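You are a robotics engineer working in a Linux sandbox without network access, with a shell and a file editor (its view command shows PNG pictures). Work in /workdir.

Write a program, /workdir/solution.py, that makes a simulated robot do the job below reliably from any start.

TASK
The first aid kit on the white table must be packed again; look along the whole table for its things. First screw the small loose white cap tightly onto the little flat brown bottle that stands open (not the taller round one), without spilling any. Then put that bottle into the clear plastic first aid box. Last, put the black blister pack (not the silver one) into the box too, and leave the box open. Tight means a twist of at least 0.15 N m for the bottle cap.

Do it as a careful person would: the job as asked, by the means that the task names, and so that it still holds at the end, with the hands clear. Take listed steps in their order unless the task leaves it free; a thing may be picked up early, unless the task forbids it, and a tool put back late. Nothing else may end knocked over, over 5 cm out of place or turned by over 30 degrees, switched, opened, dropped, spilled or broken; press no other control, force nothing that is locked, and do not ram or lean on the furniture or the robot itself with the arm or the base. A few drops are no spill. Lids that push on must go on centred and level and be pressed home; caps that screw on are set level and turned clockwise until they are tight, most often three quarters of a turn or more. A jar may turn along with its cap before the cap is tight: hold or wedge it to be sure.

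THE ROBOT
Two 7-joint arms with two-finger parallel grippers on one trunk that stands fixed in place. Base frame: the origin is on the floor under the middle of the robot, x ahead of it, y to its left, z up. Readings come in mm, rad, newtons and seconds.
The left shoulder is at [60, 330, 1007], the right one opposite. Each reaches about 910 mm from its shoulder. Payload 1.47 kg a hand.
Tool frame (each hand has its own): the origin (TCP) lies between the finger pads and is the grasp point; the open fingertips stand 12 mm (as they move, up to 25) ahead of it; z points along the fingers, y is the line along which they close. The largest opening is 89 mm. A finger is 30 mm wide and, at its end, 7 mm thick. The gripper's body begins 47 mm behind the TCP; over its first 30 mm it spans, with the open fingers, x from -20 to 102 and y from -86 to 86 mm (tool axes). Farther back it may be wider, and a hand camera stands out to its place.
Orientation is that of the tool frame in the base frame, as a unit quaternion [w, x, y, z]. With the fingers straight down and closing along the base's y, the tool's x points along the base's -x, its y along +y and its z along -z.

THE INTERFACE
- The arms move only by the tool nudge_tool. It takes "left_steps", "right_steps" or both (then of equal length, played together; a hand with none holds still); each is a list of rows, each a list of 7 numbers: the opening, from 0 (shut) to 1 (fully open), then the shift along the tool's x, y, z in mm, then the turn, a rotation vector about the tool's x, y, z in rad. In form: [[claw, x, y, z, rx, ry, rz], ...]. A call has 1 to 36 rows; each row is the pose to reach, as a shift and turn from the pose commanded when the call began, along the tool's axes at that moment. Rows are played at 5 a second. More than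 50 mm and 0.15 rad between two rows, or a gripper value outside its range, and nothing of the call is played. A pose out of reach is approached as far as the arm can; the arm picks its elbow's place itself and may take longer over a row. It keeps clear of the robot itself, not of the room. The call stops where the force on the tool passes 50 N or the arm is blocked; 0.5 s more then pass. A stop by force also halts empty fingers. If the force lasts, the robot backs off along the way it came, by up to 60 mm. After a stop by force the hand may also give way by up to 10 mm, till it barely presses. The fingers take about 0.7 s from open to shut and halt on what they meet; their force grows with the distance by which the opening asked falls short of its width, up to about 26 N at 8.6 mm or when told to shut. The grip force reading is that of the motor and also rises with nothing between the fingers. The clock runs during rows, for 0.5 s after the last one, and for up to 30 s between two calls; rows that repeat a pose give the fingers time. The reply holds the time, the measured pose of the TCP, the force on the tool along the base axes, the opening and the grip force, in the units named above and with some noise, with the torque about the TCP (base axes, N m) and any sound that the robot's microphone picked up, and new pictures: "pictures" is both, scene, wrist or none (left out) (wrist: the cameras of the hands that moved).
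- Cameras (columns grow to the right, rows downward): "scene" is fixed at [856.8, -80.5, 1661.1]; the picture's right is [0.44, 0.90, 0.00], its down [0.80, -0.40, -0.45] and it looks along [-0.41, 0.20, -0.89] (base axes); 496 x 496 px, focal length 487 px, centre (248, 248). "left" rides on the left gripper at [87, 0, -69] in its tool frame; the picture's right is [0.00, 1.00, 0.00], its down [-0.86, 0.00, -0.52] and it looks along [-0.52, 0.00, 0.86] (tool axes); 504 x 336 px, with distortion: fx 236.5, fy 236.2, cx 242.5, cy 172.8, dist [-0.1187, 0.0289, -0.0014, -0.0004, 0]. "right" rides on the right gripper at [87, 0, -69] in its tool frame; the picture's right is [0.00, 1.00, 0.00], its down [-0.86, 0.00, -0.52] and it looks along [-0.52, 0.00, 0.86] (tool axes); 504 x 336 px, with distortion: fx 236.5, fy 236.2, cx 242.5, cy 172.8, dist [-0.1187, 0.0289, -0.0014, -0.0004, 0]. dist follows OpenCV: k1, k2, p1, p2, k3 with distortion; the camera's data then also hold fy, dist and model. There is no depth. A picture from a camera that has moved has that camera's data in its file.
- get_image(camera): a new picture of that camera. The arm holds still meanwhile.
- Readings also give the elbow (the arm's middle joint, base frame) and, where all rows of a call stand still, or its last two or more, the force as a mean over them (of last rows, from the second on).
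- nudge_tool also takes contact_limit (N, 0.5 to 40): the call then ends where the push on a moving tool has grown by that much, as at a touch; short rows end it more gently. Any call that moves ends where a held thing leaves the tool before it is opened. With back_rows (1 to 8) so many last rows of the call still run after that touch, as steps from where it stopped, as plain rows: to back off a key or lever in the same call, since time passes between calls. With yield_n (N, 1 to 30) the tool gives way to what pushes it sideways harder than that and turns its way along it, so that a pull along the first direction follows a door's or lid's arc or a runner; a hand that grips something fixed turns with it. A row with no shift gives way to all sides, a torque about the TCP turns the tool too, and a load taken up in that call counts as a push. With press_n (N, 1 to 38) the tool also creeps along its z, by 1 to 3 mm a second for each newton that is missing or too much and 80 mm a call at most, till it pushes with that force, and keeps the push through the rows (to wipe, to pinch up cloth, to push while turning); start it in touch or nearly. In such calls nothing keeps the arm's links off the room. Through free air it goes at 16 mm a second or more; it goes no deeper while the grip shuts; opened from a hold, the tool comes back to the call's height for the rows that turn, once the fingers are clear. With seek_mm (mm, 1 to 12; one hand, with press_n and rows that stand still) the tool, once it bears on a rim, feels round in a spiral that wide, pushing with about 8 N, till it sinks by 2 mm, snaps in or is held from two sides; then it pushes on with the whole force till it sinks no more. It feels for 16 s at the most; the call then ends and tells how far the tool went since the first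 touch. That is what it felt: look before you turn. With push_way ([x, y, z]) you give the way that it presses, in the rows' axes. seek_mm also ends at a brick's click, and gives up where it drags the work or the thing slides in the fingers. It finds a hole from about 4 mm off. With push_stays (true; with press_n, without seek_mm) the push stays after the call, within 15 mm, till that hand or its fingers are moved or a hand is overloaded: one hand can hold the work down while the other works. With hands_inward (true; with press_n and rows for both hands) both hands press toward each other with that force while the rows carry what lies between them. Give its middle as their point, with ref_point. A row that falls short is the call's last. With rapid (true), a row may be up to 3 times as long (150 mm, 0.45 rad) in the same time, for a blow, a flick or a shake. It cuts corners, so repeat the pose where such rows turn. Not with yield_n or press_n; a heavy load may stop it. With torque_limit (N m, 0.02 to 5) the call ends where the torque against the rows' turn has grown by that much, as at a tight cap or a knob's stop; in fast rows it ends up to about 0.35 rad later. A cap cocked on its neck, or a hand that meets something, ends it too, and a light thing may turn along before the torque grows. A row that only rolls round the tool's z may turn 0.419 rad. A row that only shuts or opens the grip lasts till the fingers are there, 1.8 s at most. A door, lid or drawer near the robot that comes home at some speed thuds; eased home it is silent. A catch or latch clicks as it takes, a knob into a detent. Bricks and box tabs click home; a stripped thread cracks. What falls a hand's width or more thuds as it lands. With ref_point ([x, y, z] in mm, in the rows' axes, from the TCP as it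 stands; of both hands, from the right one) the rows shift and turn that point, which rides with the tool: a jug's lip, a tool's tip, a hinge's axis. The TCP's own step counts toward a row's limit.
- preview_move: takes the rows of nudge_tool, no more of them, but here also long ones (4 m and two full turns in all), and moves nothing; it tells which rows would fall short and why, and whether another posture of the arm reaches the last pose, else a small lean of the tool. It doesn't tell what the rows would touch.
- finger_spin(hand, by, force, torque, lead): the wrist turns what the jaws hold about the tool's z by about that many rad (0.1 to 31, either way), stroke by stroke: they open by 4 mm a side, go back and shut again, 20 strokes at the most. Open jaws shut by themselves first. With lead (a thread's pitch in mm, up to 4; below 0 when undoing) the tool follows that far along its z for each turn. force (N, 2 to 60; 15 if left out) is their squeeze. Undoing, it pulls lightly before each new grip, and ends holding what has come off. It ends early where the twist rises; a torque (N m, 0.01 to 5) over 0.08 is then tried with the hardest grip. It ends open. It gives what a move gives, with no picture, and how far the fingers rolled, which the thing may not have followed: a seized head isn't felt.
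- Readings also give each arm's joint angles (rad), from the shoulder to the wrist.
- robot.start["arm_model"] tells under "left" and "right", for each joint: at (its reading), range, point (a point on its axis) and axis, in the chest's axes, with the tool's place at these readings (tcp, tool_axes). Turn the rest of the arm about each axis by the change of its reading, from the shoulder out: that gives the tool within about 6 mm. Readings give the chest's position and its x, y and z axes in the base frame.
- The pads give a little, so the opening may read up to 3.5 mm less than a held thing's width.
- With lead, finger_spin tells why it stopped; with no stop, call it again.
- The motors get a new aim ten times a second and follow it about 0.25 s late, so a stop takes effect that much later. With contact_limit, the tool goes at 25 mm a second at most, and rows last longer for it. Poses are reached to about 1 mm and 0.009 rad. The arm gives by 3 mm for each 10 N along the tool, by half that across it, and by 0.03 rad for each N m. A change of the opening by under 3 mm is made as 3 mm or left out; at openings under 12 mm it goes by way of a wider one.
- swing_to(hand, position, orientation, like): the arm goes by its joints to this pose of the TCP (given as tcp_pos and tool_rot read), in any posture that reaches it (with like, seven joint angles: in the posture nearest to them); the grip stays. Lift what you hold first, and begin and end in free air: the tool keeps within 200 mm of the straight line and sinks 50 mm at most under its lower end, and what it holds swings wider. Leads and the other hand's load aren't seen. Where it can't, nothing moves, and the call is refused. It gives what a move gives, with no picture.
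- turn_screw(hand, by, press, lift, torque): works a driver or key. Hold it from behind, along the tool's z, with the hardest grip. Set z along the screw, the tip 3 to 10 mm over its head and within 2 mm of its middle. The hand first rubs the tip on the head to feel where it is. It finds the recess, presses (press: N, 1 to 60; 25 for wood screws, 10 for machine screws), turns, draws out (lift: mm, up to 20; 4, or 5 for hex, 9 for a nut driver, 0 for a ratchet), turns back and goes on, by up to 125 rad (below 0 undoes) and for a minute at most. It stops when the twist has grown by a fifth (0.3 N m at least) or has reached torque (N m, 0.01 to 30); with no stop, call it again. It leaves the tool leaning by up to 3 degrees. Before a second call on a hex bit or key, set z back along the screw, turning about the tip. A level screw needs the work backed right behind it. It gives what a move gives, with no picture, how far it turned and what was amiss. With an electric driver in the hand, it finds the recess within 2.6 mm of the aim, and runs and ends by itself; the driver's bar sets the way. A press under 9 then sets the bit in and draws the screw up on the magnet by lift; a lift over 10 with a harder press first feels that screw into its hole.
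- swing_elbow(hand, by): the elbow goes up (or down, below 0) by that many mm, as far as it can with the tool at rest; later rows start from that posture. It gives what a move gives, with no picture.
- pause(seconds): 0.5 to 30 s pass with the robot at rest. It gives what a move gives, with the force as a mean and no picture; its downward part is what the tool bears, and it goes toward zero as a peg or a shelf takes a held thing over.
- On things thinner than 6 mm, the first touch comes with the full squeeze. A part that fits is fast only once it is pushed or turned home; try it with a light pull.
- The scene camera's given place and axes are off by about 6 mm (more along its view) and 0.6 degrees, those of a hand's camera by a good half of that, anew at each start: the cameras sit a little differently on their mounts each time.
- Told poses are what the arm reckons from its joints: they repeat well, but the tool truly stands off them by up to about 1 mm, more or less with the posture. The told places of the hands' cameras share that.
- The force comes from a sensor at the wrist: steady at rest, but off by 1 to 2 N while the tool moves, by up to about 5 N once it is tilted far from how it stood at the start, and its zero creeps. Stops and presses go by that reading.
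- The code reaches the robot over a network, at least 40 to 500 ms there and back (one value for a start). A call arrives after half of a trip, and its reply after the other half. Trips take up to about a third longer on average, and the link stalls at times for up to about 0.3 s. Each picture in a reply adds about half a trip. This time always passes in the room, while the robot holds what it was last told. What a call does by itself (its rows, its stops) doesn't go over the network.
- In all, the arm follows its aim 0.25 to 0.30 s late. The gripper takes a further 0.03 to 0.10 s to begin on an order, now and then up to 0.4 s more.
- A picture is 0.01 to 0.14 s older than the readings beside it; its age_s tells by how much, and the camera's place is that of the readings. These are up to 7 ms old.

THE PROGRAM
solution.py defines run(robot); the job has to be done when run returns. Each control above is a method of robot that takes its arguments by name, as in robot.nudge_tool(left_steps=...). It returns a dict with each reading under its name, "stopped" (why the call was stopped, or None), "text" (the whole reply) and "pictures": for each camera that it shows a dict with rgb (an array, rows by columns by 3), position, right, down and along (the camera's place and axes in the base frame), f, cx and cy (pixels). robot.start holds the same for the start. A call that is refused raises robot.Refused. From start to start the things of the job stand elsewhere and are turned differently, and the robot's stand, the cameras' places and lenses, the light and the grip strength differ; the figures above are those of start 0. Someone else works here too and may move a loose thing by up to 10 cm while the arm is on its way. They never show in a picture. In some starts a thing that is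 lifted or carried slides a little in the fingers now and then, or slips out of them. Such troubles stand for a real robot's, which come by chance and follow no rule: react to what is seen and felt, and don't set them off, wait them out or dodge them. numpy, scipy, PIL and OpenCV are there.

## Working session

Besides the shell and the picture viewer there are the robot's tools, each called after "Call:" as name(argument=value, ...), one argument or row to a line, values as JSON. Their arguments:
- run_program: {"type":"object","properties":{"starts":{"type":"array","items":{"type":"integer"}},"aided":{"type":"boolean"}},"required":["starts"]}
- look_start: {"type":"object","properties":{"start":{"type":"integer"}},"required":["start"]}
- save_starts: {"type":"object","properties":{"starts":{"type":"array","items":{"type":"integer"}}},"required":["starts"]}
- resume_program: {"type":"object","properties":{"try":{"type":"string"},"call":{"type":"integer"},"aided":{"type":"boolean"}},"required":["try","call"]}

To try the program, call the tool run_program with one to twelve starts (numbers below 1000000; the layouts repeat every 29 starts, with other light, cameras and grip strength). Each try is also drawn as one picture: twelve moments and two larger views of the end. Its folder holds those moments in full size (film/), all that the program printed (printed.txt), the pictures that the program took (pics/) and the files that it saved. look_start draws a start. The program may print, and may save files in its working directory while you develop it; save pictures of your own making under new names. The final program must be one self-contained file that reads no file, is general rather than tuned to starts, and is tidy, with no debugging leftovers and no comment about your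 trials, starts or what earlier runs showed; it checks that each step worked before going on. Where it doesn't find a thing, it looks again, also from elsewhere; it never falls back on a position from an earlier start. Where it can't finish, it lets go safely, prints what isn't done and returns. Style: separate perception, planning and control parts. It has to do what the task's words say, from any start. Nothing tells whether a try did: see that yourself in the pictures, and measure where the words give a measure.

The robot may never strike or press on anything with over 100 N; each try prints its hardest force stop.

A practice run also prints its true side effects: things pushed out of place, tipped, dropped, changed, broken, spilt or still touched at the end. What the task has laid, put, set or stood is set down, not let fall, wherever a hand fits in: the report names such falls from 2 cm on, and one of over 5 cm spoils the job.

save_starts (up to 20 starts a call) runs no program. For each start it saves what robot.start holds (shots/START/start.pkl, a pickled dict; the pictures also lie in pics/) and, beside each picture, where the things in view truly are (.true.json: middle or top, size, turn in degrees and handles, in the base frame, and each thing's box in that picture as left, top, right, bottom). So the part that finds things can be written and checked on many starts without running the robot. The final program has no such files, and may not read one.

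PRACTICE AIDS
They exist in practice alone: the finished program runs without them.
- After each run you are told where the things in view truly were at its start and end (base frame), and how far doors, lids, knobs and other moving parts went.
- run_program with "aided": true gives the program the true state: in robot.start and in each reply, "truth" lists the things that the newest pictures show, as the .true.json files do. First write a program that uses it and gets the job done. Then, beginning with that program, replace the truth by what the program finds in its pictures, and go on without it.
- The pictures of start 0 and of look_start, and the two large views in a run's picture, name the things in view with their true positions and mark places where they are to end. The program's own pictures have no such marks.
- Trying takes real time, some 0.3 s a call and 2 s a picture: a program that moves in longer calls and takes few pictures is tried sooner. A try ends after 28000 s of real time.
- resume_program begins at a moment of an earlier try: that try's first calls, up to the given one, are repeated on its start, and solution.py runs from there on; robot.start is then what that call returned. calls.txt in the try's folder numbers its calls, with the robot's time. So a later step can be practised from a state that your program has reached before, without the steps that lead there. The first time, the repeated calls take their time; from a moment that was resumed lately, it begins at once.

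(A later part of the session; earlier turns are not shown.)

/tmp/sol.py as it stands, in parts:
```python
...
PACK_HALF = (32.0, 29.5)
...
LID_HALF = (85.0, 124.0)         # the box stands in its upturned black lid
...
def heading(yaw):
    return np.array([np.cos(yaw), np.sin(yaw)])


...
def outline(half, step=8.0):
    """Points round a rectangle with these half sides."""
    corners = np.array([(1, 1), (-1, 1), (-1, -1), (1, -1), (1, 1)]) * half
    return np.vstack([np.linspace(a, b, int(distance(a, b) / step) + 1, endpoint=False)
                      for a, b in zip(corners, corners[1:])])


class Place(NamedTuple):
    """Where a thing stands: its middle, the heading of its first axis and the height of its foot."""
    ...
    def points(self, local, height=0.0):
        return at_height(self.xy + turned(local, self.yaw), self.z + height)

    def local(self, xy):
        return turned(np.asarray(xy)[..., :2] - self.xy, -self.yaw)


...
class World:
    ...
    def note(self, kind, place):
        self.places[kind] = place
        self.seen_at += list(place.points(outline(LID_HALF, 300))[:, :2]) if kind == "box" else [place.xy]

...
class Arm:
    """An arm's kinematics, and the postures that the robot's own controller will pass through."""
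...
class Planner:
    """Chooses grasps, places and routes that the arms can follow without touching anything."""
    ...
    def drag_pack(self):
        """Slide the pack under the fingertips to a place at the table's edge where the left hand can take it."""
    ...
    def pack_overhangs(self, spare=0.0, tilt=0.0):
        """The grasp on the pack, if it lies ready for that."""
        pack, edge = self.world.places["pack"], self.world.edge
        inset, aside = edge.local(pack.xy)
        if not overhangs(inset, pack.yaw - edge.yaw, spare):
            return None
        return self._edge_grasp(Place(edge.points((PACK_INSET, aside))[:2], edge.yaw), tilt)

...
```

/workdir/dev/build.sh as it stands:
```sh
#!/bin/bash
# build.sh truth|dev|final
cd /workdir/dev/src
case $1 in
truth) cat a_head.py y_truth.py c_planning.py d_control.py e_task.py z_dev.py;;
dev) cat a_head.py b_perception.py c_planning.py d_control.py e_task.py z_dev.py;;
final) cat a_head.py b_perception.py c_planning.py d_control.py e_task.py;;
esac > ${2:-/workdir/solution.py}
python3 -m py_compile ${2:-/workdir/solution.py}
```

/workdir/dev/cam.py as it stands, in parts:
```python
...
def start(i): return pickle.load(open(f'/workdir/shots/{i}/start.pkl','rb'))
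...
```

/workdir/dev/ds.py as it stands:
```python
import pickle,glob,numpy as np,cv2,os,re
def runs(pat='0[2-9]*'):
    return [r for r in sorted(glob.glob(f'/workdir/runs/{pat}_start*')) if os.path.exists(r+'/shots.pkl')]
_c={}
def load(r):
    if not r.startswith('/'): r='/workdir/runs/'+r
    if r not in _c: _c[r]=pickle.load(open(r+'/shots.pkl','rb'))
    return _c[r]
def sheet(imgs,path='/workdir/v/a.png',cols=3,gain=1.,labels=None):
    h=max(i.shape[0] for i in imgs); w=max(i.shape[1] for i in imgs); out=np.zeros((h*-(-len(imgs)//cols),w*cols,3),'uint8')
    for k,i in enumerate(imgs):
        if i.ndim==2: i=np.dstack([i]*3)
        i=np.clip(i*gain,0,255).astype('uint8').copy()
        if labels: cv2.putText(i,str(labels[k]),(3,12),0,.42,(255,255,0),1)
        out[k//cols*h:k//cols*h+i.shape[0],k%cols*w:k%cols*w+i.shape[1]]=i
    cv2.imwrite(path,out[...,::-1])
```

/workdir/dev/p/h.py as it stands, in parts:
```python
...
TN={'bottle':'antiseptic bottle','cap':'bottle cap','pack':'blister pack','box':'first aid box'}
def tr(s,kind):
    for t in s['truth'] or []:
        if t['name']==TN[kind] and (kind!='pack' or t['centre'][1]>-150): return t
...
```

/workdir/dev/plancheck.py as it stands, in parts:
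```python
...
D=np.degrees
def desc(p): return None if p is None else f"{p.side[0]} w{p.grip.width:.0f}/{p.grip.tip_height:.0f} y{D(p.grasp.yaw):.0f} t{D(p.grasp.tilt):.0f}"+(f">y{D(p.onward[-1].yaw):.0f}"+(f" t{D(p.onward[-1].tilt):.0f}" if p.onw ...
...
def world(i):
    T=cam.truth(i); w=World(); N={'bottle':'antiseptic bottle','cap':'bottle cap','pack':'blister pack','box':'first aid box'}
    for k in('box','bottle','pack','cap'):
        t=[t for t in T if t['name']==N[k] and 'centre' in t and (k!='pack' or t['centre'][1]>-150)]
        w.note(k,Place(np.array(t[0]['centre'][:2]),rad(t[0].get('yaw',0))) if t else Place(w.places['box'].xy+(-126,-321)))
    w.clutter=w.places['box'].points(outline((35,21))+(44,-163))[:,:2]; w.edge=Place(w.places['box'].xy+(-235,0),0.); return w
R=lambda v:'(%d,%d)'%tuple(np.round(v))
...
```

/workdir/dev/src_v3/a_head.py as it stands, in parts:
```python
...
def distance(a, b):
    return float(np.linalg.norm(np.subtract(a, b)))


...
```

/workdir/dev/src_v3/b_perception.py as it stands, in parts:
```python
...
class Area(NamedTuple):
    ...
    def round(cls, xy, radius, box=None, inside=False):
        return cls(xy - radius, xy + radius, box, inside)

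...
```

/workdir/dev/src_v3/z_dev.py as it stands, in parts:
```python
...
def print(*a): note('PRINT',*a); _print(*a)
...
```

Call:
run_program(
  starts=[67,96,125,70,62,79,68,66],
)

```text
start 67: the program ran to its end; ended at 372 s after 188 calls; force stops 0; side effects: none; picture: runs/035_start67/film.png
truly, at the start (base frame, mm): antiseptic bottle middle [632.0, -173.0, 773.0], turned -13.0 degrees; first aid box middle [536.0, 211.0, 770.0], turned 1.0 degrees; blister pack middle [363.0, 403.0, 732.0], turned 61.0 degrees; hand gel pump bottle pump middle [362.0, -625.0, 928.0], slid to -0.0 (shut 0.0, open 13.0); lid middle [360.0, -720.0, 940.0], turned 100.0 degrees; lid middle [455.0, -590.0, 859.0], turned 80.0 degrees; hand gel pump bottle middle [360.0, -615.0, 818.0], turned 100.0 degrees; surgical tape roll middle [489.0, 130.0, 757.0], turned 90.0 degrees; water bottle middle [360.0, -720.0, 836.0], turned 100.0 degrees; gauze bandage middle [494.0, 217.0, 751.0]; medicine bottle middle [455.0, -590.0, 798.0], turned 80.0 degrees; first aid lid middle [536.0, 210.0, 736.0], turned -179.0 degrees; crepe bandage middle [580.0, 48.0, 750.0]; rubber stamp middle [350.0, -525.0, 769.0], turned 80.0 degrees; cotton wool roll middle [537.0, 288.0, 753.0]; tumbler middle [450.0, -700.0, 776.0], turned 0.0 degrees
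truly, at the end (base frame, mm): antiseptic bottle middle [575.0, 137.0, 779.0], turned -179.0 degrees; first aid box middle [536.0, 211.0, 770.0], turned 1.0 degrees; blister pack middle [561.0, 208.0, 738.0], turned 91.0 degrees; cotton wool roll middle [537.0, 288.0, 753.0]; contents list middle [385.0, -345.0, 731.0], its own corners [[338.0, -422.0, 730.0], [443.0, -415.0, 730.0], [432.0, -268.0, 730.0], [328.0, -275.0, 731.0]], 100% lying open; gauze bandage middle [494.0, 217.0, 751.0]; blister pack middle [495.0, -310.0, 732.0], turned 14.0 degrees; Monday lid middle [572.0, -322.0, 754.0], turned to -0.0 degrees (shut 0.0, open 125.0); tweezer arm middle [507.0, -391.0, 735.0], turned to -0.0 degrees (shut 0.0, open 2.0); bottle cap middle [575.0, 137.0, 819.0], turned -85.0 degrees; tweezers middle [500.0, -390.0, 732.0], turned 84.0 degrees; lid middle [455.0, -590.0, 859.0], turned 80.0 degrees; Tuesday lid middle [598.0, -321.0, 754.0], turned to -0.0 degrees (shut 0.0, open 125.0); first aid lid middle [536.0, 210.0, 736.0], turned -179.0 degrees; hand gel pump bottle pump middle [362.0, -625.0, 928.0], slid to -0.0 (shut 0.0, open 13.0); surgical tape roll middle [489.0, 130.0, 757.0], turned 90.0 degrees
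truly, parts that move: hand gel pump bottle pump slides from 0 (shut) to 13 (open) mm: -0 at the start, -0 to -0 on the way, -0 at the end; Monday lid turns from 0 (shut) to 125 (open) degrees: -0 at the start, -0 to -0 on the way, -0 at the end; tweezer arm turns from 0 (shut) to 2 (open) degrees: -0 at the start, -0 to -0 on the way, -0 at the end; Tuesday lid turns from 0 (shut) to 125 (open) degrees: -0 at the start, -0 to -0 on the way, -0 at the end; Wednesday lid turns from 0 (shut) to 125 (open) degrees: -0 at the start, -0 to -0 on the way, -0 at the end; Saturday lid turns from 0 (shut) to 125 (open) degrees: -0 at the start, -0 to -0 on the way, -0 at the end; Sunday lid turns from 0 (shut) to 125 (open) degrees: -0 at the start, -0 to -0 on the way, -0 at the end; Friday lid turns from 0 (shut) to 125 (open) degrees: -0 at the start, -0 to -0 on the way, -0 at the end
The cap is tight: 0.26 N m after 351 degrees.
The kit is packed.

start 96: the program ran to its end; ended at 355 s after 184 calls; force stops 0; side effects: none; picture: runs/035_start96/film.png
truly, at the start (base frame, mm): antiseptic bottle middle [632.0, -173.0, 773.0], turned -13.0 degrees; first aid box middle [536.0, 211.0, 770.0], turned 1.0 degrees; blister pack middle [363.0, 403.0, 732.0], turned 61.0 degrees; bottle cap middle [410.0, -110.0, 737.0], turned 0.0 degrees; blister pack middle [495.0, -310.0, 732.0], turned 14.0 degrees; contents list middle [385.0, -345.0, 731.0], its own corners [[338.0, -422.0, 730.0], [443.0, -415.0, 730.0], [432.0, -268.0, 730.0], [328.0, -275.0, 731.0]], 100% lying open; Monday lid middle [572.0, -322.0, 754.0], turned to -0.0 degrees (shut 0.0, open 125.0); Tuesday lid middle [598.0, -321.0, 754.0], turned to -0.0 degrees (shut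 0.0, open 125.0); surgical tape roll middle [489.0, 130.0, 757.0], turned 90.0 degrees; gauze bandage middle [494.0, 217.0, 751.0]; tweezer arm middle [507.0, -391.0, 735.0], turned to -0.0 degrees (shut 0.0, open 2.0); Wednesday lid middle [624.0, -320.0, 754.0], turned to -0.0 degrees (shut 0.0, open 125.0); tweezers middle [500.0, -390.0, 732.0], turned 84.0 degrees; Thursday lid middle [650.0, -319.0, 754.0], turned to -0.0 degrees (shut 0.0, open 125.0); cotton wool roll middle [537.0, 288.0, 753.0]; pill box middle [650.0, -318.0, 741.0], turned 2.0 degrees
truly, at the end (base frame, mm): antiseptic bottle middle [575.0, 137.0, 779.0], turned -179.0 degrees; first aid box middle [536.0, 211.0, 770.0], turned 1.0 degrees; blister pack middle [557.0, 207.0, 738.0], turned 89.0 degrees; cotton wool roll middle [537.0, 288.0, 753.0]; contents list middle [385.0, -345.0, 731.0], its own corners [[338.0, -422.0, 730.0], [443.0, -415.0, 730.0], [432.0, -268.0, 730.0], [328.0, -275.0, 731.0]], 100% lying open; blister pack middle [495.0, -310.0, 732.0], turned 14.0 degrees; gauze bandage middle [494.0, 217.0, 751.0]; Monday lid middle [572.0, -322.0, 754.0], turned to -0.0 degrees (shut 0.0, open 125.0); tweezer arm middle [507.0, -391.0, 735.0], turned to -0.0 degrees (shut 0.0, open 2.0); bottle cap middle [575.0, 137.0, 819.0], turned -88.0 degrees; tweezers middle [500.0, -390.0, 732.0], turned 84.0 degrees; lid middle [455.0, -590.0, 859.0], turned 80.0 degrees; Tuesday lid middle [598.0, -321.0, 754.0], turned to -0.0 degrees (shut 0.0, open 125.0); first aid lid middle [535.0, 211.0, 736.0], turned -179.0 degrees; hand gel pump bottle pump middle [362.0, -625.0, 928.0], slid to -0.0 (shut 0.0, open 13.0); Wednesday lid middle [624.0, -320.0, 754.0], turned to -0.0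 degrees (shut 0.0, open 125.0)
truly, parts that move: Monday lid turns from 0 (shut) to 125 (open) degrees: -0 at the start, -0 to -0 on the way, -0 at the end; Tuesday lid turns from 0 (shut) to 125 (open) degrees: -0 at the start, -0 to -0 on the way, -0 at the end; tweezer arm turns from 0 (shut) to 2 (open) degrees: -0 at the start, -0 to -0 on the way, -0 at the end; Wednesday lid turns from 0 (shut) to 125 (open) degrees: -0 at the start, -0 to -0 on the way, -0 at the end; Thursday lid turns from 0 (shut) to 125 (open) degrees: -0 at the start, -0 to -0 on the way, -0 at the end; Saturday lid turns from 0 (shut) to 125 (open) degrees: -0 at the start, -0 to -0 on the way, -0 at the end; Sunday lid turns from 0 (shut) to 125 (open) degrees: -0 at the start, -0 to -0 on the way, -0 at the end; Friday lid turns from 0 (shut) to 125 (open) degrees: -0 at the start, -0 to -0 on the way, -0 at the end
The cap is tight: 0.26 N m after 356 degrees.
The kit is packed.

start 125: the program ran to its end; ended at 379 s after 176 calls; force stops 0; side effects: none; picture: runs/035_start125/film.png
truly, at the start (base frame, mm): antiseptic bottle middle [632.0, -173.0, 773.0], turned -13.0 degrees; first aid box middle [536.0, 211.0, 770.0], turned 1.0 degrees; blister pack middle [363.0, 403.0, 732.0], turned 61.0 degrees; surgical tape roll middle [489.0, 130.0, 757.0], turned 90.0 degrees; bottle cap middle [410.0, -110.0, 737.0], turned 0.0 degrees; gauze bandage middle [494.0, 217.0, 751.0]; cotton wool roll middle [537.0, 288.0, 753.0]; first aid lid middle [536.0, 210.0, 736.0], turned -179.0 degrees; crepe bandage middle [580.0, 48.0, 750.0]; contents list middle [385.0, -345.0, 731.0], its own corners [[338.0, -422.0, 730.0], [443.0, -415.0, 730.0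], [432.0, -268.0, 730.0], [328.0, -275.0, 731.0]], 100% lying open; blister pack middle [495.0, -310.0, 732.0], turned 14.0 degrees
truly, at the end (base frame, mm): antiseptic bottle middle [577.0, 137.0, 779.0], turned -179.0 degrees; first aid box middle [536.0, 211.0, 770.0], turned 1.0 degrees; blister pack middle [554.0, 212.0, 738.0], turned 91.0 degrees; cotton wool roll middle [537.0, 288.0, 753.0]; contents list middle [385.0, -345.0, 731.0], its own corners [[338.0, -422.0, 730.0], [443.0, -415.0, 730.0], [432.0, -268.0, 730.0], [328.0, -275.0, 731.0]], 100% lying open; blister pack middle [495.0, -310.0, 732.0], turned 14.0 degrees; gauze bandage middle [494.0, 217.0, 751.0]; Monday lid middle [572.0, -322.0, 754.0], turned to -0.0 degrees (shut 0.0, open 125.0); tweezer arm middle [507.0, -391.0, 735.0], turned to -0.0 degrees (shut 0.0, open 2.0); bottle cap middle [577.0, 137.0, 819.0], turned -85.0 degrees; tweezers middle [500.0, -390.0, 732.0], turned 84.0 degrees; lid middle [455.0, -590.0, 859.0], turned 80.0 degrees; Tuesday lid middle [598.0, -321.0, 754.0], turned to -0.0 degrees (shut 0.0, open 125.0); first aid lid middle [536.0, 210.0, 736.0], turned -179.0 degrees; hand gel pump bottle pump middle [362.0, -625.0, 928.0], slid to -0.0 (shut 0.0, open 13.0); Wednesday lid middle [624.0, -320.0, 754.0], turned to -0.0 degrees (shut 0.0, open 125.0)
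truly, parts that move: Monday lid turns from 0 (shut) to 125 (open) degrees: -0 at the start, -0 to -0 on the way, -0 at the end; tweezer arm turns from 0 (shut) to 2 (open) degrees: -0 at the start, -0 to -0 on the way, -0 at the end; Tuesday lid turns from 0 (shut) to 125 (open) degrees: -0 at the start, -0 to -0 on the way, -0 at the end; hand gel pump bottle pump slides from 0 (shut) to 13 (open) mm: -0 at the start, -0 to -0 on the way, -0 at the end; Wednesday lid turns from 0 (shut) to 125 (open) degrees: -0 at the start, -0 to -0 on the way, -0 at the end; Thursday lid turns from 0 (shut) to 125 (open) degrees: -0 at the start, -0 to -0 on the way, -0 at the end; Saturday lid turns from 0 (shut) to 125 (open) degrees: -0 at the start, -0 to -0 on the way, -0 at the end; Sunday lid turns from 0 (shut) to 125 (open) degrees: -0 at the start, -0 to -0 on the way, -0 at the end
The cap is tight: 0.23 N m after 354 degrees.
The kit is packed.

start 70: the program ran to its end; ended at 346 s after 171 calls; force stops 0; side effects: none; picture: runs/035_start70/film.png
truly, at the start (base frame, mm): antiseptic bottle middle [518.0, 123.0, 773.0], turned 92.0 degrees; first aid box middle [636.0, 211.0, 770.0], turned 1.0 degrees; blister pack middle [455.0, 396.0, 732.0], turned 61.0 degrees; bottle cap middle [510.0, -110.0, 737.0], turned 0.0 degrees; surgical tape roll middle [589.0, 130.0, 757.0], turned 90.0 degrees; crepe bandage middle [680.0, 48.0, 750.0]; gauze bandage middle [594.0, 217.0, 751.0]; cotton wool roll middle [637.0, 288.0, 753.0]; first aid lid middle [636.0, 210.0, 736.0], turned -179.0 degrees; blister pack middle [595.0, -310.0, 732.0], turned 14.0 degrees; contents list middle [485.0, -345.0, 731.0], its own corners [[438.0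, -422.0, 730.0], [543.0, -415.0, 730.0], [532.0, -268.0, 730.0], [428.0, -275.0, 731.0]], 100% lying open
truly, at the end (base frame, mm): antiseptic bottle middle [675.0, 136.0, 779.0], turned -179.0 degrees; first aid box middle [636.0, 211.0, 770.0], turned 1.0 degrees; blister pack middle [658.0, 211.0, 738.0], turned 91.0 degrees; contents list middle [485.0, -345.0, 731.0], its own corners [[438.0, -422.0, 730.0], [543.0, -415.0, 730.0], [532.0, -268.0, 730.0], [428.0, -275.0, 731.0]], 100% lying open; blister pack middle [595.0, -310.0, 732.0], turned 14.0 degrees; gauze bandage middle [594.0, 217.0, 751.0]; rubber stamp middle [450.0, -525.0, 769.0], turned 80.0 degrees; cotton wool roll middle [637.0, 288.0, 753.0]; tweezer arm middle [607.0, -391.0, 735.0], turned to -0.0 degrees (shut 0.0, open 2.0); inspection card middle [555.0, -485.0, 730.0], its own corners [[502.0, -528.0, 730.0], [612.0, -522.0, 730.0], [608.0, -442.0, 730.0], [498.0, -448.0, 730.0]], 100% lying open; surgical tape roll middle [589.0, 130.0, 757.0], turned 90.0 degrees; bottle cap middle [675.0, 136.0, 819.0], turned 79.0 degrees; hand gel pump bottle middle [460.0, -615.0, 818.0], turned 100.0 degrees; first aid lid middle [636.0, 210.0, 736.0], turned -179.0 degrees; medicine bottle middle [555.0, -590.0, 798.0], turned 80.0 degrees; wipe sachet middle [744.0, 307.0, 732.0]
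truly, parts that move: tweezer arm turns from 0 (shut) to 2 (open) degrees: -0 at the start, -0 to -0 on the way, -0 at the end; Monday lid turns from 0 (shut) to 125 (open) degrees: -0 at the start, -0 to -0 on the way, -0 at the end; Tuesday lid turns from 0 (shut) to 125 (open) degrees: -0 at the start, -0 to -0 on the way, -0 at the end; Wednesday lid turns from 0 (shut) to 125 (open) degrees: -0 at the start, -0 to -0 on the way, -0 at the end; Thursday lid turns from 0 (shut) to 125 (open) degrees: -0 at the start, -0 to -0 on the way, -0 at the end; Friday lid turns from 0 (shut) to 125 (open) degrees: -0 at the start, -0 to -0 on the way, -0 at the end; Saturday lid turns from 0 (shut) to 125 (open) degrees: -0 at the start, -0 to -0 on the way, -0 at the end; Sunday lid turns from 0 (shut) to 125 (open) degrees: -0 at the start, -0 to -0 on the way, -0 at the end
The cap is tight: 0.23 N m after 352 degrees.
The kit is packed.

start 62: the program ran to its end; ended at 326 s after 171 calls; force stops 0; side effects: none; picture: runs/035_start62/film.png
truly, at the start (base frame, mm): antiseptic bottle middle [746.0, -43.0, 773.0], turned -75.0 degrees; first aid box middle [636.0, 211.0, 770.0], turned 1.0 degrees; blister pack middle [456.0, 392.0, 732.0], turned 88.0 degrees; gauze bandage middle [594.0, 217.0, 751.0]; surgical tape roll middle [589.0, 130.0, 757.0], turned 90.0 degrees; bottle cap middle [510.0, -110.0, 737.0], turned 0.0 degrees; cotton wool roll middle [637.0, 288.0, 753.0]; first aid lid middle [636.0, 210.0, 736.0], turned -179.0 degrees
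truly, at the end (base frame, mm): antiseptic bottle middle [676.0, 137.0, 779.0], turned 1.0 degrees; first aid box middle [636.0, 211.0, 770.0], turned 1.0 degrees; blister pack middle [658.0, 212.0, 738.0], turned 91.0 degrees; contents list middle [485.0, -345.0, 731.0], its own corners [[438.0, -422.0, 730.0], [543.0, -415.0, 730.0], [532.0, -268.0, 730.0], [428.0, -275.0, 731.0]], 100% lying open; gauze bandage middle [594.0, 217.0, 751.0]; blister pack middle [595.0, -310.0, 732.0], turned 14.0 degrees; rubber stamp middle [450.0, -525.0, 769.0], turned 80.0 degrees; cotton wool roll middle [637.0, 288.0, 753.0]; tweezer arm middle [607.0, -391.0, 735.0], turned to -0.0 degrees (shut 0.0, open 2.0); tweezers middle [600.0, -390.0, 732.0], turned 84.0 degrees; inspection card middle [555.0, -485.0, 730.0], its own corners [[502.0, -528.0, 730.0], [612.0, -522.0, 730.0], [608.0, -442.0, 730.0], [498.0, -448.0, 730.0]], 100% lying open; Monday lid middle [672.0, -322.0, 754.0], turned to -0.0 degrees (shut 0.0, open 125.0); surgical tape roll middle [589.0, 130.0, 757.0], turned 90.0 degrees; bottle cap middle [676.0, 137.0, 819.0], turned 77.0 degrees; hand gel pump bottle middle [460.0, -615.0, 818.0], turned 100.0 degrees; first aid lid middle [636.0, 210.0, 736.0], turned -179.0 degrees
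truly, parts that move: tweezer arm turns from 0 (shut) to 2 (open) degrees: -0 at the start, -0 to -0 on the way, -0 at the end; Monday lid turns from 0 (shut) to 125 (open) degrees: -0 at the start, -0 to -0 on the way, -0 at the end; Tuesday lid turns from 0 (shut) to 125 (open) degrees: -0 at the start, -0 to -0 on the way, -0 at the end; Wednesday lid turns from 0 (shut) to 125 (open) degrees: -0 at the start, -0 to -0 on the way, -0 at the end; Thursday lid turns from 0 (shut) to 125 (open) degrees: -0 at the start, -0 to -0 on the way, -0 at the end; Friday lid turns from 0 (shut) to 125 (open) degrees: -0 at the start, -0 to -0 on the way, -0 at the end; Saturday lid turns from 0 (shut) to 125 (open) degrees: -0 at the start, -0 to -0 on the way, -0 at the end; Sunday lid turns from 0 (shut) to 125 (open) degrees: -0 at the start, -0 to -0 on the way, -0 at the end
The cap is tight: 0.25 N m after 354 degrees.
The kit is packed.

start 79: the program ran to its end; ended at 315 s after 162 calls; force stops 0; side effects: none; picture: runs/035_start79/film.png
truly, at the start (base frame, mm): antiseptic bottle middle [784.0, -26.0, 773.0], turned -120.0 degrees; first aid box middle [736.0, 211.0, 770.0], turned 1.0 degrees; blister pack middle [581.0, 305.0, 732.0], turned 138.0 degrees; bottle cap middle [610.0, -110.0, 737.0], turned 0.0 degrees; gauze bandage middle [694.0, 217.0, 751.0]; surgical tape roll middle [689.0, 130.0, 757.0], turned 90.0 degrees
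truly, at the end (base frame, mm): antiseptic bottle middle [776.0, 138.0, 779.0], turned 0.0 degrees; first aid box middle [736.0, 211.0, 770.0], turned 1.0 degrees; blister pack middle [758.0, 213.0, 738.0], turned 180.0 degrees; contents list middle [585.0, -345.0, 731.0], its own corners [[538.0, -422.0, 730.0], [643.0, -415.0, 730.0], [632.0, -268.0, 730.0], [528.0, -275.0, 731.0]], 100% lying open; rubber stamp middle [550.0, -525.0, 769.0], turned 80.0 degrees; hand gel pump bottle middle [560.0, -615.0, 818.0], turned 100.0 degrees; blister pack middle [695.0, -310.0, 732.0], turned 14.0 degrees; gauze bandage middle [694.0, 217.0, 751.0]; inspection card middle [655.0, -485.0, 730.0], its own corners [[602.0, -528.0, 730.0], [712.0, -522.0, 730.0], [708.0, -442.0, 730.0], [598.0, -448.0, 730.0]], 100% lying open; tweezer arm middle [707.0, -391.0, 735.0], turned to -0.0 degrees (shut 0.0, open 2.0); cotton wool roll middle [737.0, 288.0, 753.0]; tweezers middle [700.0, -390.0, 732.0], turned 84.0 degrees; surgical tape roll middle [689.0, 130.0, 757.0], turned 90.0 degrees; Monday lid middle [772.0, -322.0, 754.0], turned to -0.0 degrees (shut 0.0, open 125.0); first aid lid middle [736.0, 210.0, 736.0], turned -179.0 degrees; bottle cap middle [776.0, 138.0, 819.0], turned 79.0 degrees
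truly, parts that move: tweezer arm turns from 0 (shut) to 2 (open) degrees: -0 at the start, -0 to -0 on the way, -0 at the end; Monday lid turns from 0 (shut) to 125 (open) degrees: -0 at the start, -0 to -0 on the way, -0 at the end; Tuesday lid turns from 0 (shut) to 125 (open) degrees: -0 at the start, -0 to -0 on the way, -0 at the end; Wednesday lid turns from 0 (shut) to 125 (open) degrees: -0 at the start, -0 to -0 on the way, -0 at the end; Thursday lid turns from 0 (shut) to 125 (open) degrees: -0 at the start, -0 to -0 on the way, -0 at the end; Friday lid turns from 0 (shut) to 125 (open) degrees: -0 at the start, -0 to -0 on the way, -0 at the end; Saturday lid turns from 0 (shut) to 125 (open) degrees: -0 at the start, -0 to -0 on the way, -0 at the end; Sunday lid turns from 0 (shut) to 125 (open) degrees: -0 at the start, -0 to -0 on the way, -0 at the end
The cap is tight: 0.24 N m after 353 degrees.
The kit is packed.

start 68: the program ran to its end; ended at 313 s after 161 calls; force stops 0; side effects: none; picture: runs/035_start68/film.png
truly, at the start (base frame, mm): antiseptic bottle middle [589.0, 45.0, 773.0], turned 63.0 degrees; first aid box middle [786.0, 261.0, 770.0], turned 1.0 degrees; blister pack middle [686.0, 478.0, 732.0], turned -67.0 degrees
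truly, at the end (base frame, mm): antiseptic bottle middle [824.0, 189.0, 779.0], turned -179.0 degrees; first aid box middle [786.0, 261.0, 770.0], turned 1.0 degrees; blister pack middle [811.0, 261.0, 738.0], turned -88.0 degrees; contents list middle [635.0, -295.0, 731.0], its own corners [[588.0, -372.0, 730.0], [693.0, -365.0, 730.0], [682.0, -218.0, 730.0], [578.0, -225.0, 731.0]], 100% lying open; hand gel pump bottle middle [610.0, -565.0, 818.0], turned 100.0 degrees; gauze bandage middle [744.0, 267.0, 751.0]; surgical tape roll middle [739.0, 180.0, 757.0], turned 90.0 degrees; blister pack middle [745.0, -260.0, 732.0], turned 14.0 degrees; tweezer arm middle [757.0, -341.0, 735.0], turned to -0.0 degrees (shut 0.0, open 2.0); cotton wool roll middle [787.0, 338.0, 753.0]
truly, parts that move: tweezer arm turns from 0 (shut) to 2 (open) degrees: -0 at the start, -0 to -0 on the way, -0 at the end; Monday lid turns from 0 (shut) to 125 (open) degrees: -0 at the start, -0 to -0 on the way, -0 at the end; Tuesday lid turns from 0 (shut) to 125 (open) degrees: -0 at the start, -0 to -0 on the way, -0 at the end; Wednesday lid turns from 0 (shut) to 125 (open) degrees: -0 at the start, -0 to -0 on the way, -0 at the end; Thursday lid turns from 0 (shut) to 125 (open) degrees: -0 at the start, -0 to -0 on the way, -0 at the end; Friday lid turns from 0 (shut) to 125 (open) degrees: -0 at the start, -0 to -0 on the way, -0 at the end; Saturday lid turns from 0 (shut) to 125 (open) degrees: -0 at the start, -0 to -0 on the way, -0 at the end
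The cap is tight: 0.26 N m after 356 degrees.
The kit is packed.

start 66: the program ran to its end; ended at 322 s after 168 calls; force stops 0; side effects: none; picture: runs/035_start66/film.png
truly, at the start (base frame, mm): antiseptic bottle middle [599.0, 179.0, 773.0], turned 52.0 degrees; first aid box middle [786.0, 211.0, 770.0], turned 1.0 degrees; blister pack middle [686.0, 426.0, 732.0], turned -62.0 degrees; gauze bandage middle [744.0, 217.0, 751.0]; surgical tape roll middle [739.0, 130.0, 757.0], turned 90.0 degrees; cotton wool roll middle [787.0, 288.0, 753.0]
truly, at the end (base frame, mm): antiseptic bottle middle [827.0, 141.0, 779.0], turned 180.0 degrees; first aid box middle [786.0, 211.0, 770.0], turned 1.0 degrees; blister pack middle [807.0, 216.0, 738.0], turned -88.0 degrees; contents list middle [635.0, -345.0, 731.0], its own corners [[588.0, -422.0, 730.0], [693.0, -415.0, 730.0], [682.0, -268.0, 730.0], [578.0, -275.0, 731.0]], 100% lying open; hand gel pump bottle middle [610.0, -615.0, 818.0], turned 100.0 degrees; blister pack middle [745.0, -310.0, 732.0], turned 14.0 degrees; gauze bandage middle [744.0, 217.0, 751.0]; cotton wool roll middle [787.0, 288.0, 753.0]; surgical tape roll middle [739.0, 130.0, 757.0], turned 90.0 degrees
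truly, parts that move: tweezer arm turns from 0 (shut) to 2 (open) degrees: -0 at the start, -0 to -0 on the way, -0 at the end; Thursday lid turns from 0 (shut) to 125 (open) degrees: -0 at the start, -0 to -0 on the way, -0 at the end; Friday lid turns from 0 (shut) to 125 (open) degrees: -0 at the start, -0 to -0 on the way, -0 at the end; Saturday lid turns from 0 (shut) to 125 (open) degrees: -0 at the start, -0 to -0 on the way, -0 at the end; Sunday lid turns from 0 (shut) to 125 (open) degrees: -0 at the start, -0 to -0 on the way, -0 at the end; Monday lid turns from 0 (shut) to 125 (open) degrees: -0 at the start, -0 to -0 on the way, -0 at the end; Tuesday lid turns from 0 (shut) to 125 (open) degrees: -0 at the start, -0 to -0 on the way, -0 at the end; Wednesday lid turns from 0 (shut) to 125 (open) degrees: -0 at the start, -0 to -0 on the way, -0 at the end
The cap is tight: 0.25 N m after 353 degrees.
The kit is packed.
```

```bash
cd /workdir/dev; cat > /tmp/q.py <<'EOF'
exec(open('/workdir/dev/p/h.py').read())
n=0
for r in ds.runs():
    if int(os.path.basename(r)[:3])<20: continue
    S=ds.load(r)['shots']; ds._c.clear()
    if not S or not S[0]['truth']: continue
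    n+=1; log=[l for l in open(r+'/log.txt') if l[0].isdigit()]
    for kind in TN:
        last=None
        for s in S:
            t=tr(s,kind)
            if not t or 'centre' not in t: continue
            p=np.array(t['centre'][:2])
            if last is not None and distance(p,last[0])>8:
                between=' '.join(l for l in log if last[1]<int(l.split()[0])<s['n'])
                if not any(w in between for w in('carry','drag','set_down')): print(os.path.basename(r),kind,last[0],p-last[0],round(distance(p,last[0])),round(t['yaw']-last[2]),s['n'],'/'.join(s['tag'].split('/')[2:5]))
            last=(p,s['n'],t['yaw'])
print(n)
EOF
python3 /tmp/q.py
```

```text
021_start0 pack [592. 322.] [-28. -49.] 56 4 111 look_again/view
021_start4 pack [456. 392.] [ -7. -57.] 57 6 117 reach/look_again/view
022_start3 pack [590. 397.] [-39. -54.] 67 4 111 reach/look_again/view
022_start8 pack [686. 426.] [-44. -53.] 69 3 111 reach/look_again/view
026_start1 pack [533. 425.] [ 4. -8.] 9 0 63 look_again/view
026_start1 pack [536. 419.] [  4. -82.] 82 -12 99 look_again/view
026_start1 pack [540. 337.] [-3. 10.] 10 1 117 view
026_start1 pack [540. 345.] [-5.  8.] 9 3 170 view
026_start3 pack [590. 397.] [-18. -51.] 54 1 16 look_again/view
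027_start1 pack [533. 423.] [-75.   0.] 75 -42 30 view
027_start1 pack [458. 423.] [69. -1.] 69 -2 49 view
027_start1 pack [527. 422.] [-67.   2.] 67 -1 60 view
027_start1 pack [458. 423.] [69.  1.] 69 1 91 view
027_start1 pack [527. 424.] [-68.  -1.] 68 0 102 view
027_start1 pack [457. 423.] [70.  0.] 70 -2 133 view
027_start1 pack [527. 423.] [-67.   1.] 67 1 144 view
027_start1 pack [458. 423.] [69. -1.] 69 3 175 view
027_start3 pack [590. 397.] [-81. -15.] 82 8 30 view
027_start3 pack [509. 382.] [68. -1.] 68 1 49 view
027_start3 pack [577. 381.] [-66.   0.] 66 -1 60 view
027_start3 pack [508. 380.] [72.  0.] 72 0 91 view
027_start3 pack [580. 380.] [-70.   0.] 70 0 102 view
027_start3 pack [508. 381.] [68. -1.] 68 0 133 view
027_start3 pack [576. 380.] [-65.   1.] 65 -2 144 view
027_start3 pack [509. 381.] [69.  0.] 69 0 175 view
028_start21 pack [581. 305.] [ 8. 91.] 91 6 138 slide_pack_to_edge/reach/look_and_adjust
028_start5 pack [525. 262.] [-26. -48.] 55 -3 130 slide_pack_to_edge/reach/look_and_adjust
029_start9 pack [363. 403.] [ 24. -73.] 77 2 169 slide_pack_to_edge/reach/still_there
030_start4 pack [456. 392.] [ 20. -56.] 59 0 125 slide_pack_to_edge/reach/still_there
031_start13 pack [572. 307.] [42. 75.] 86 2 126 slide_pack_to_edge/reach/still_there
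032_start27 cap [576. -16.] [-6. 13.] 14 13 92 inspect_box/view
033_start33 pack [456. 392.] [ 28. -65.] 71 1 127 slide_pack_to_edge/reach/still_there
033_start37 pack [686. 426.] [-68. -49.] 84 5 125 slide_pack_to_edge/reach/still_there
033_start51 pack [503. 374.] [  5. -63.] 63 2 123 slide_pack_to_edge/reach/look_and_adjust
034_start67 pack [363. 403.] [ -4. -74.] 74 1 130 slide_pack_to_edge/reach/still_there
62
```

```bash
cd /workdir/dev; ./build.sh final /tmp/sol.py; grep -h "drag/feel_down" ../runs/03*/log.txt | sed 's/.*,\(7[0-9.]*\)\] y[-0-9]* t\([-0-9]*\) .*/\1 \2/' | sort -n | awk '{printf "%s/%s ",$1,$2}'; echo; cat > p/t22.py <<'EOF'
import sys; A=sys.argv[1:]; sys.argv=sys.argv[:1]; sys.path[:0]=['/workdir/dev']
from plancheck import *
rng=np.random.default_rng(int(A[0])); n=0
for i in range(int(A[0]),29,2):
    S=cam.start(i); arms={s:Arm(S,s) for s in('left','right')}
    for trial in range(int(A[1])):
        w=world(i); P=Planner(arms,w); box=w.places['box']; del w.places['cap']; w.note('bottle',Place(box.xy+(39,-74),0.,735.5)); p0=w.places['pack']
        while True:
            p=Place(p0.xy+rng.uniform(50,100)*heading(rng.uniform(0,7)),p0.yaw+rng.uniform(-.2,.2)); loc=box.local(p.points(outline(PACK_HALF)))
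            if np.min(np.max(np.abs(loc)-LID_HALF,axis=1))>5 and loc[:,0].min()>-230 and loc[:,1].max()<285: break
        w.note('pack',p); out=[]
        for k in range(4):
            if P.pack_overhangs(2.0): break
            q=P.drag_pack(); out.append(desc(q))
            if not q: break
            w.note('pack',q.goal)
        n+=1
        if not P.pack_overhangs(2.0): print(i,'box',R(box.xy),'pack',R(p.xy),'local',R(box.local(p.xy)),round(D(p.yaw)),out,flush=True)
print(n)
EOF
export OMP_NUM_THREADS=1; (timeout 550 python3 p/t22.py 0 8 > /tmp/a.txt & timeout 550 python3 p/t22.py 1 8 >/tmp/b.txt; wait); cat /tmp/a.txt /tmp/b.txt
```

```text
758.3/0 758.6/-0 758.7/-0 758.9/-0 759.0/0 759.2/-0 759.2/-0 759.2/-0 759.2/0 759.2/0 759.3/-0 759.3/0 759.3/0 759.3/0 759.3/0 759.4/-0 759.4/-0 759.4/-0 759.4/-0 759.5/-0 759.5/-0 759.5/-0 759.5/0 759.5/0 759.5/0 759.5/0 759.6/-0 759.6/-0 759.6/-0 759.6/-0 759.6/-0 759.6/0 759.6/0 759.6/0 759.6/0 759.7/-0 759.7/-0 759.7/-0 759.7/-0 759.7/0 759.7/0 759.8/-0 759.8/0 759.8/0 759.8/0 759.9/-0 759.9/-0 759.9/-0 759.9/0 760.0/-0 760.0/-0 760.0/0 760.0/0 760.0/0 760.1/0 760.1/0 760.3/-0 760.3/-0 760.3/0 760.3/0 760.5/-0 761.4/12 
120
23 box (736,211) pack (820,405) local (88,192) -105 [None]
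23 box (736,211) pack (845,383) local (112,170) -121 [None]
23 box (736,211) pack (843,415) local (110,202) -126 [None]
23 box (736,211) pack (832,411) local (100,199) -126 [None]
112
```

```bash
cd /workdir/dev; wc -l src/*; cat build.sh; cat src/a_head.py
```

```text
  154 src/a_head.py
  532 src/b_perception.py
  583 src/c_planning.py
  175 src/d_control.py
  377 src/e_task.py
   29 src/y_truth.py
   58 src/z_dev.py
 1908 total
#!/bin/bash
# build.sh truth|dev|final
cd /workdir/dev/src
case $1 in
truth) cat a_head.py y_truth.py c_planning.py d_control.py e_task.py z_dev.py;;
dev) cat a_head.py b_perception.py c_planning.py d_control.py e_task.py z_dev.py;;
final) cat a_head.py b_perception.py c_planning.py d_control.py e_task.py;;
esac > ${2:-/workdir/solution.py}
python3 -m py_compile ${2:-/workdir/solution.py}
"""Pack the first aid kit: cap the flat brown bottle, then put it and the black blister pack into the box.

Parts: geometry, perception (pictures to places), planning (places to poses), control (poses to robot calls)
and the job, which strings them together and checks every step. Units: mm, rad, N; base frame.
"""
from dataclasses import dataclass, field, replace
from functools import partial
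from itertools import groupby, islice, product, takewhile
from typing import NamedTuple

import cv2
import numpy as np
from scipy import ndimage, optimize
from scipy.spatial import cKDTree
from scipy.spatial.transform import Rotation

rad = np.radians

# The workplace.
TABLE_Z = 730.0
CLEAR_Z = TABLE_Z + 125          # fingertips at this height pass over the box and the bottle
SWING_Z = TABLE_Z + 250          # joint-space swings begin and end at this height
FREE_Y = 505.0                   # a wall stands beside the table's left end; the room is free up to here

# The things of the job.
BOTTLE_HALF = (26.0, 14.0)
BOTTLE_SHOULDER = 68.0
BOTTLE_HEIGHT = 87.0
NECK_RADIUS = 8.5
CAP_RADIUS = 11.5
CAP_HEIGHT = 14.0
CAP_SEAT_DEPTH = 8.0             # how far the cap sinks over the neck before its thread bears
THREAD_PITCH = 3.0
PACK_HALF = (32.0, 29.5)
PACK_HEIGHT = 4.0
LID_HALF = (85.0, 124.0)         # the box stands in its upturned black lid
LID_HEIGHT = 11.0
FLOOR_HALF = (69.0, 109.0)
FLOOR_HEIGHT = 5.5
MOUTH_HALF = (75.0, 114.0)
RIM_HALF = (81.0, 120.0)
RIM_HEIGHT = 77.0

FULL_OPENING = 88.8
FINGER_HALF = 15.0
UP = np.array([0.0, 0.0, 1.0])


# ======================================================================================================
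# Geometry
# ======================================================================================================

def wrap(angle, period=2 * np.pi):
    return (angle + period / 2) % period - period / 2


def heading(yaw):
    return np.array([np.cos(yaw), np.sin(yaw)])


def turned(points, yaw):
    """Plane points turned about the origin."""
    c, s = np.cos(yaw), np.sin(yaw)
    return np.asarray(points, float) @ np.array([[c, s], [-s, c]])


def at_height(points, z):
    """Plane points as space points."""
    points = np.asarray(points, float)
    return np.concatenate([points, np.full(points.shape[:-1] + (1,), float(z))], axis=-1)


def distance(a, b):
    return float(np.linalg.norm(np.subtract(a, b)))


def ring(radius, count=24):
    return radius * heading(np.arange(count) * 2 * np.pi / count).T


def outline(half, step=8.0):
    """Points round a rectangle with these half sides."""
    corners = np.array([(1, 1), (-1, 1), (-1, -1), (1, -1), (1, 1)]) * half
    return np.vstack([np.linspace(a, b, int(distance(a, b) / step) + 1, endpoint=False)
                      for a, b in zip(corners, corners[1:])])


class Place(NamedTuple):
    """Where a thing stands: its middle, the heading of its first axis and the height of its foot."""
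    xy: np.ndarray
    yaw: float = 0.0
    z: float = TABLE_Z

    def points(self, local, height=0.0):
        return at_height(self.xy + turned(local, self.yaw), self.z + height)

    def local(self, xy):
        return turned(np.asarray(xy)[..., :2] - self.xy, -self.yaw)


class Pose(NamedTuple):
    """A tool pose. yaw is the heading of the camera's side; tilt leans the fingers from straight down that way."""
    position: np.ndarray
    yaw: float
    tilt: float = 0.0

    @property
    def axes(self):
        c, s, cy, sy = np.cos(self.tilt), np.sin(self.tilt), np.cos(self.yaw), np.sin(self.yaw)
        return np.array([[cy * c, sy, cy * s], [sy * c, -cy, sy * s], [s, 0.0, -c]])

    def point(self, local):
        return self.position + np.asarray(local, float) @ self.axes.T

    def shifted(self, shift):
        return self._replace(position=self.position + shift)

    def raised(self, height):
        return self.shifted(height * UP)

    def with_point_at(self, local, point):
        """The same attitude, moved so that a point of the tool lies at a given place."""
        return self.shifted(point - self.point(local))

    def towards(self, other, step, turn):
        """Evenly spaced poses on the straight way to another pose, the last being that pose."""
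        angle = np.hypot(other.yaw - self.yaw, other.tilt - self.tilt)
        count = int(max(1, np.ceil(distance(self.position, other.position) / step), np.ceil(angle / turn)))
        return [Pose(*(a + (b - a) * k / count for a, b in zip(self, other))) for k in range(1, count + 1)]


def fingertip(opening):
    """How far the fingertips stand ahead of the TCP: they swing forward on their links as they close."""
    return np.sqrt(55.0 ** 2 - (opening / 2 - 8.9) ** 2) - 30.0


def hand_blocks(opening):
    """The gripper as blocks in the tool frame, mirrored in y: lower corners and upper corners."""
    gap, tip = opening / 2, fingertip(opening)
    knuckle_back, knuckle_out = 61.5 + 0.23 * opening, 55.5 - 0.13 * opening
    links = [[-11, gap, tip - knuckle_back - 12, 11, gap + 16 + (knuckle_out - 16) * (part + 0.15),
              tip - 40 - (knuckle_back - 40) * part] for part in np.arange(6) / 6]
    blocks = np.array(links + [
        [-16, gap, tip - 12, 16, gap + 9, tip],                     # fingertip
        [-16, gap, -45, 16, gap + 16, tip - 7],                     # finger
        [-29, 0, -100, 29, 54, -45],                                # body
        [-40, 0, -160, 40, 54, -100],
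        [-48, 0, -280, 48, 52, -160],                               # wrist
        [-58, 0, -121, 0, 19, -81],                                 # block on the back
        [30, 0, -130, 90, 12, -90],                                 # camera and its bracket
        [76, 0, -100, 114, 20, -66]], float)
    return blocks[:, :3], blocks[:, 3:]
```

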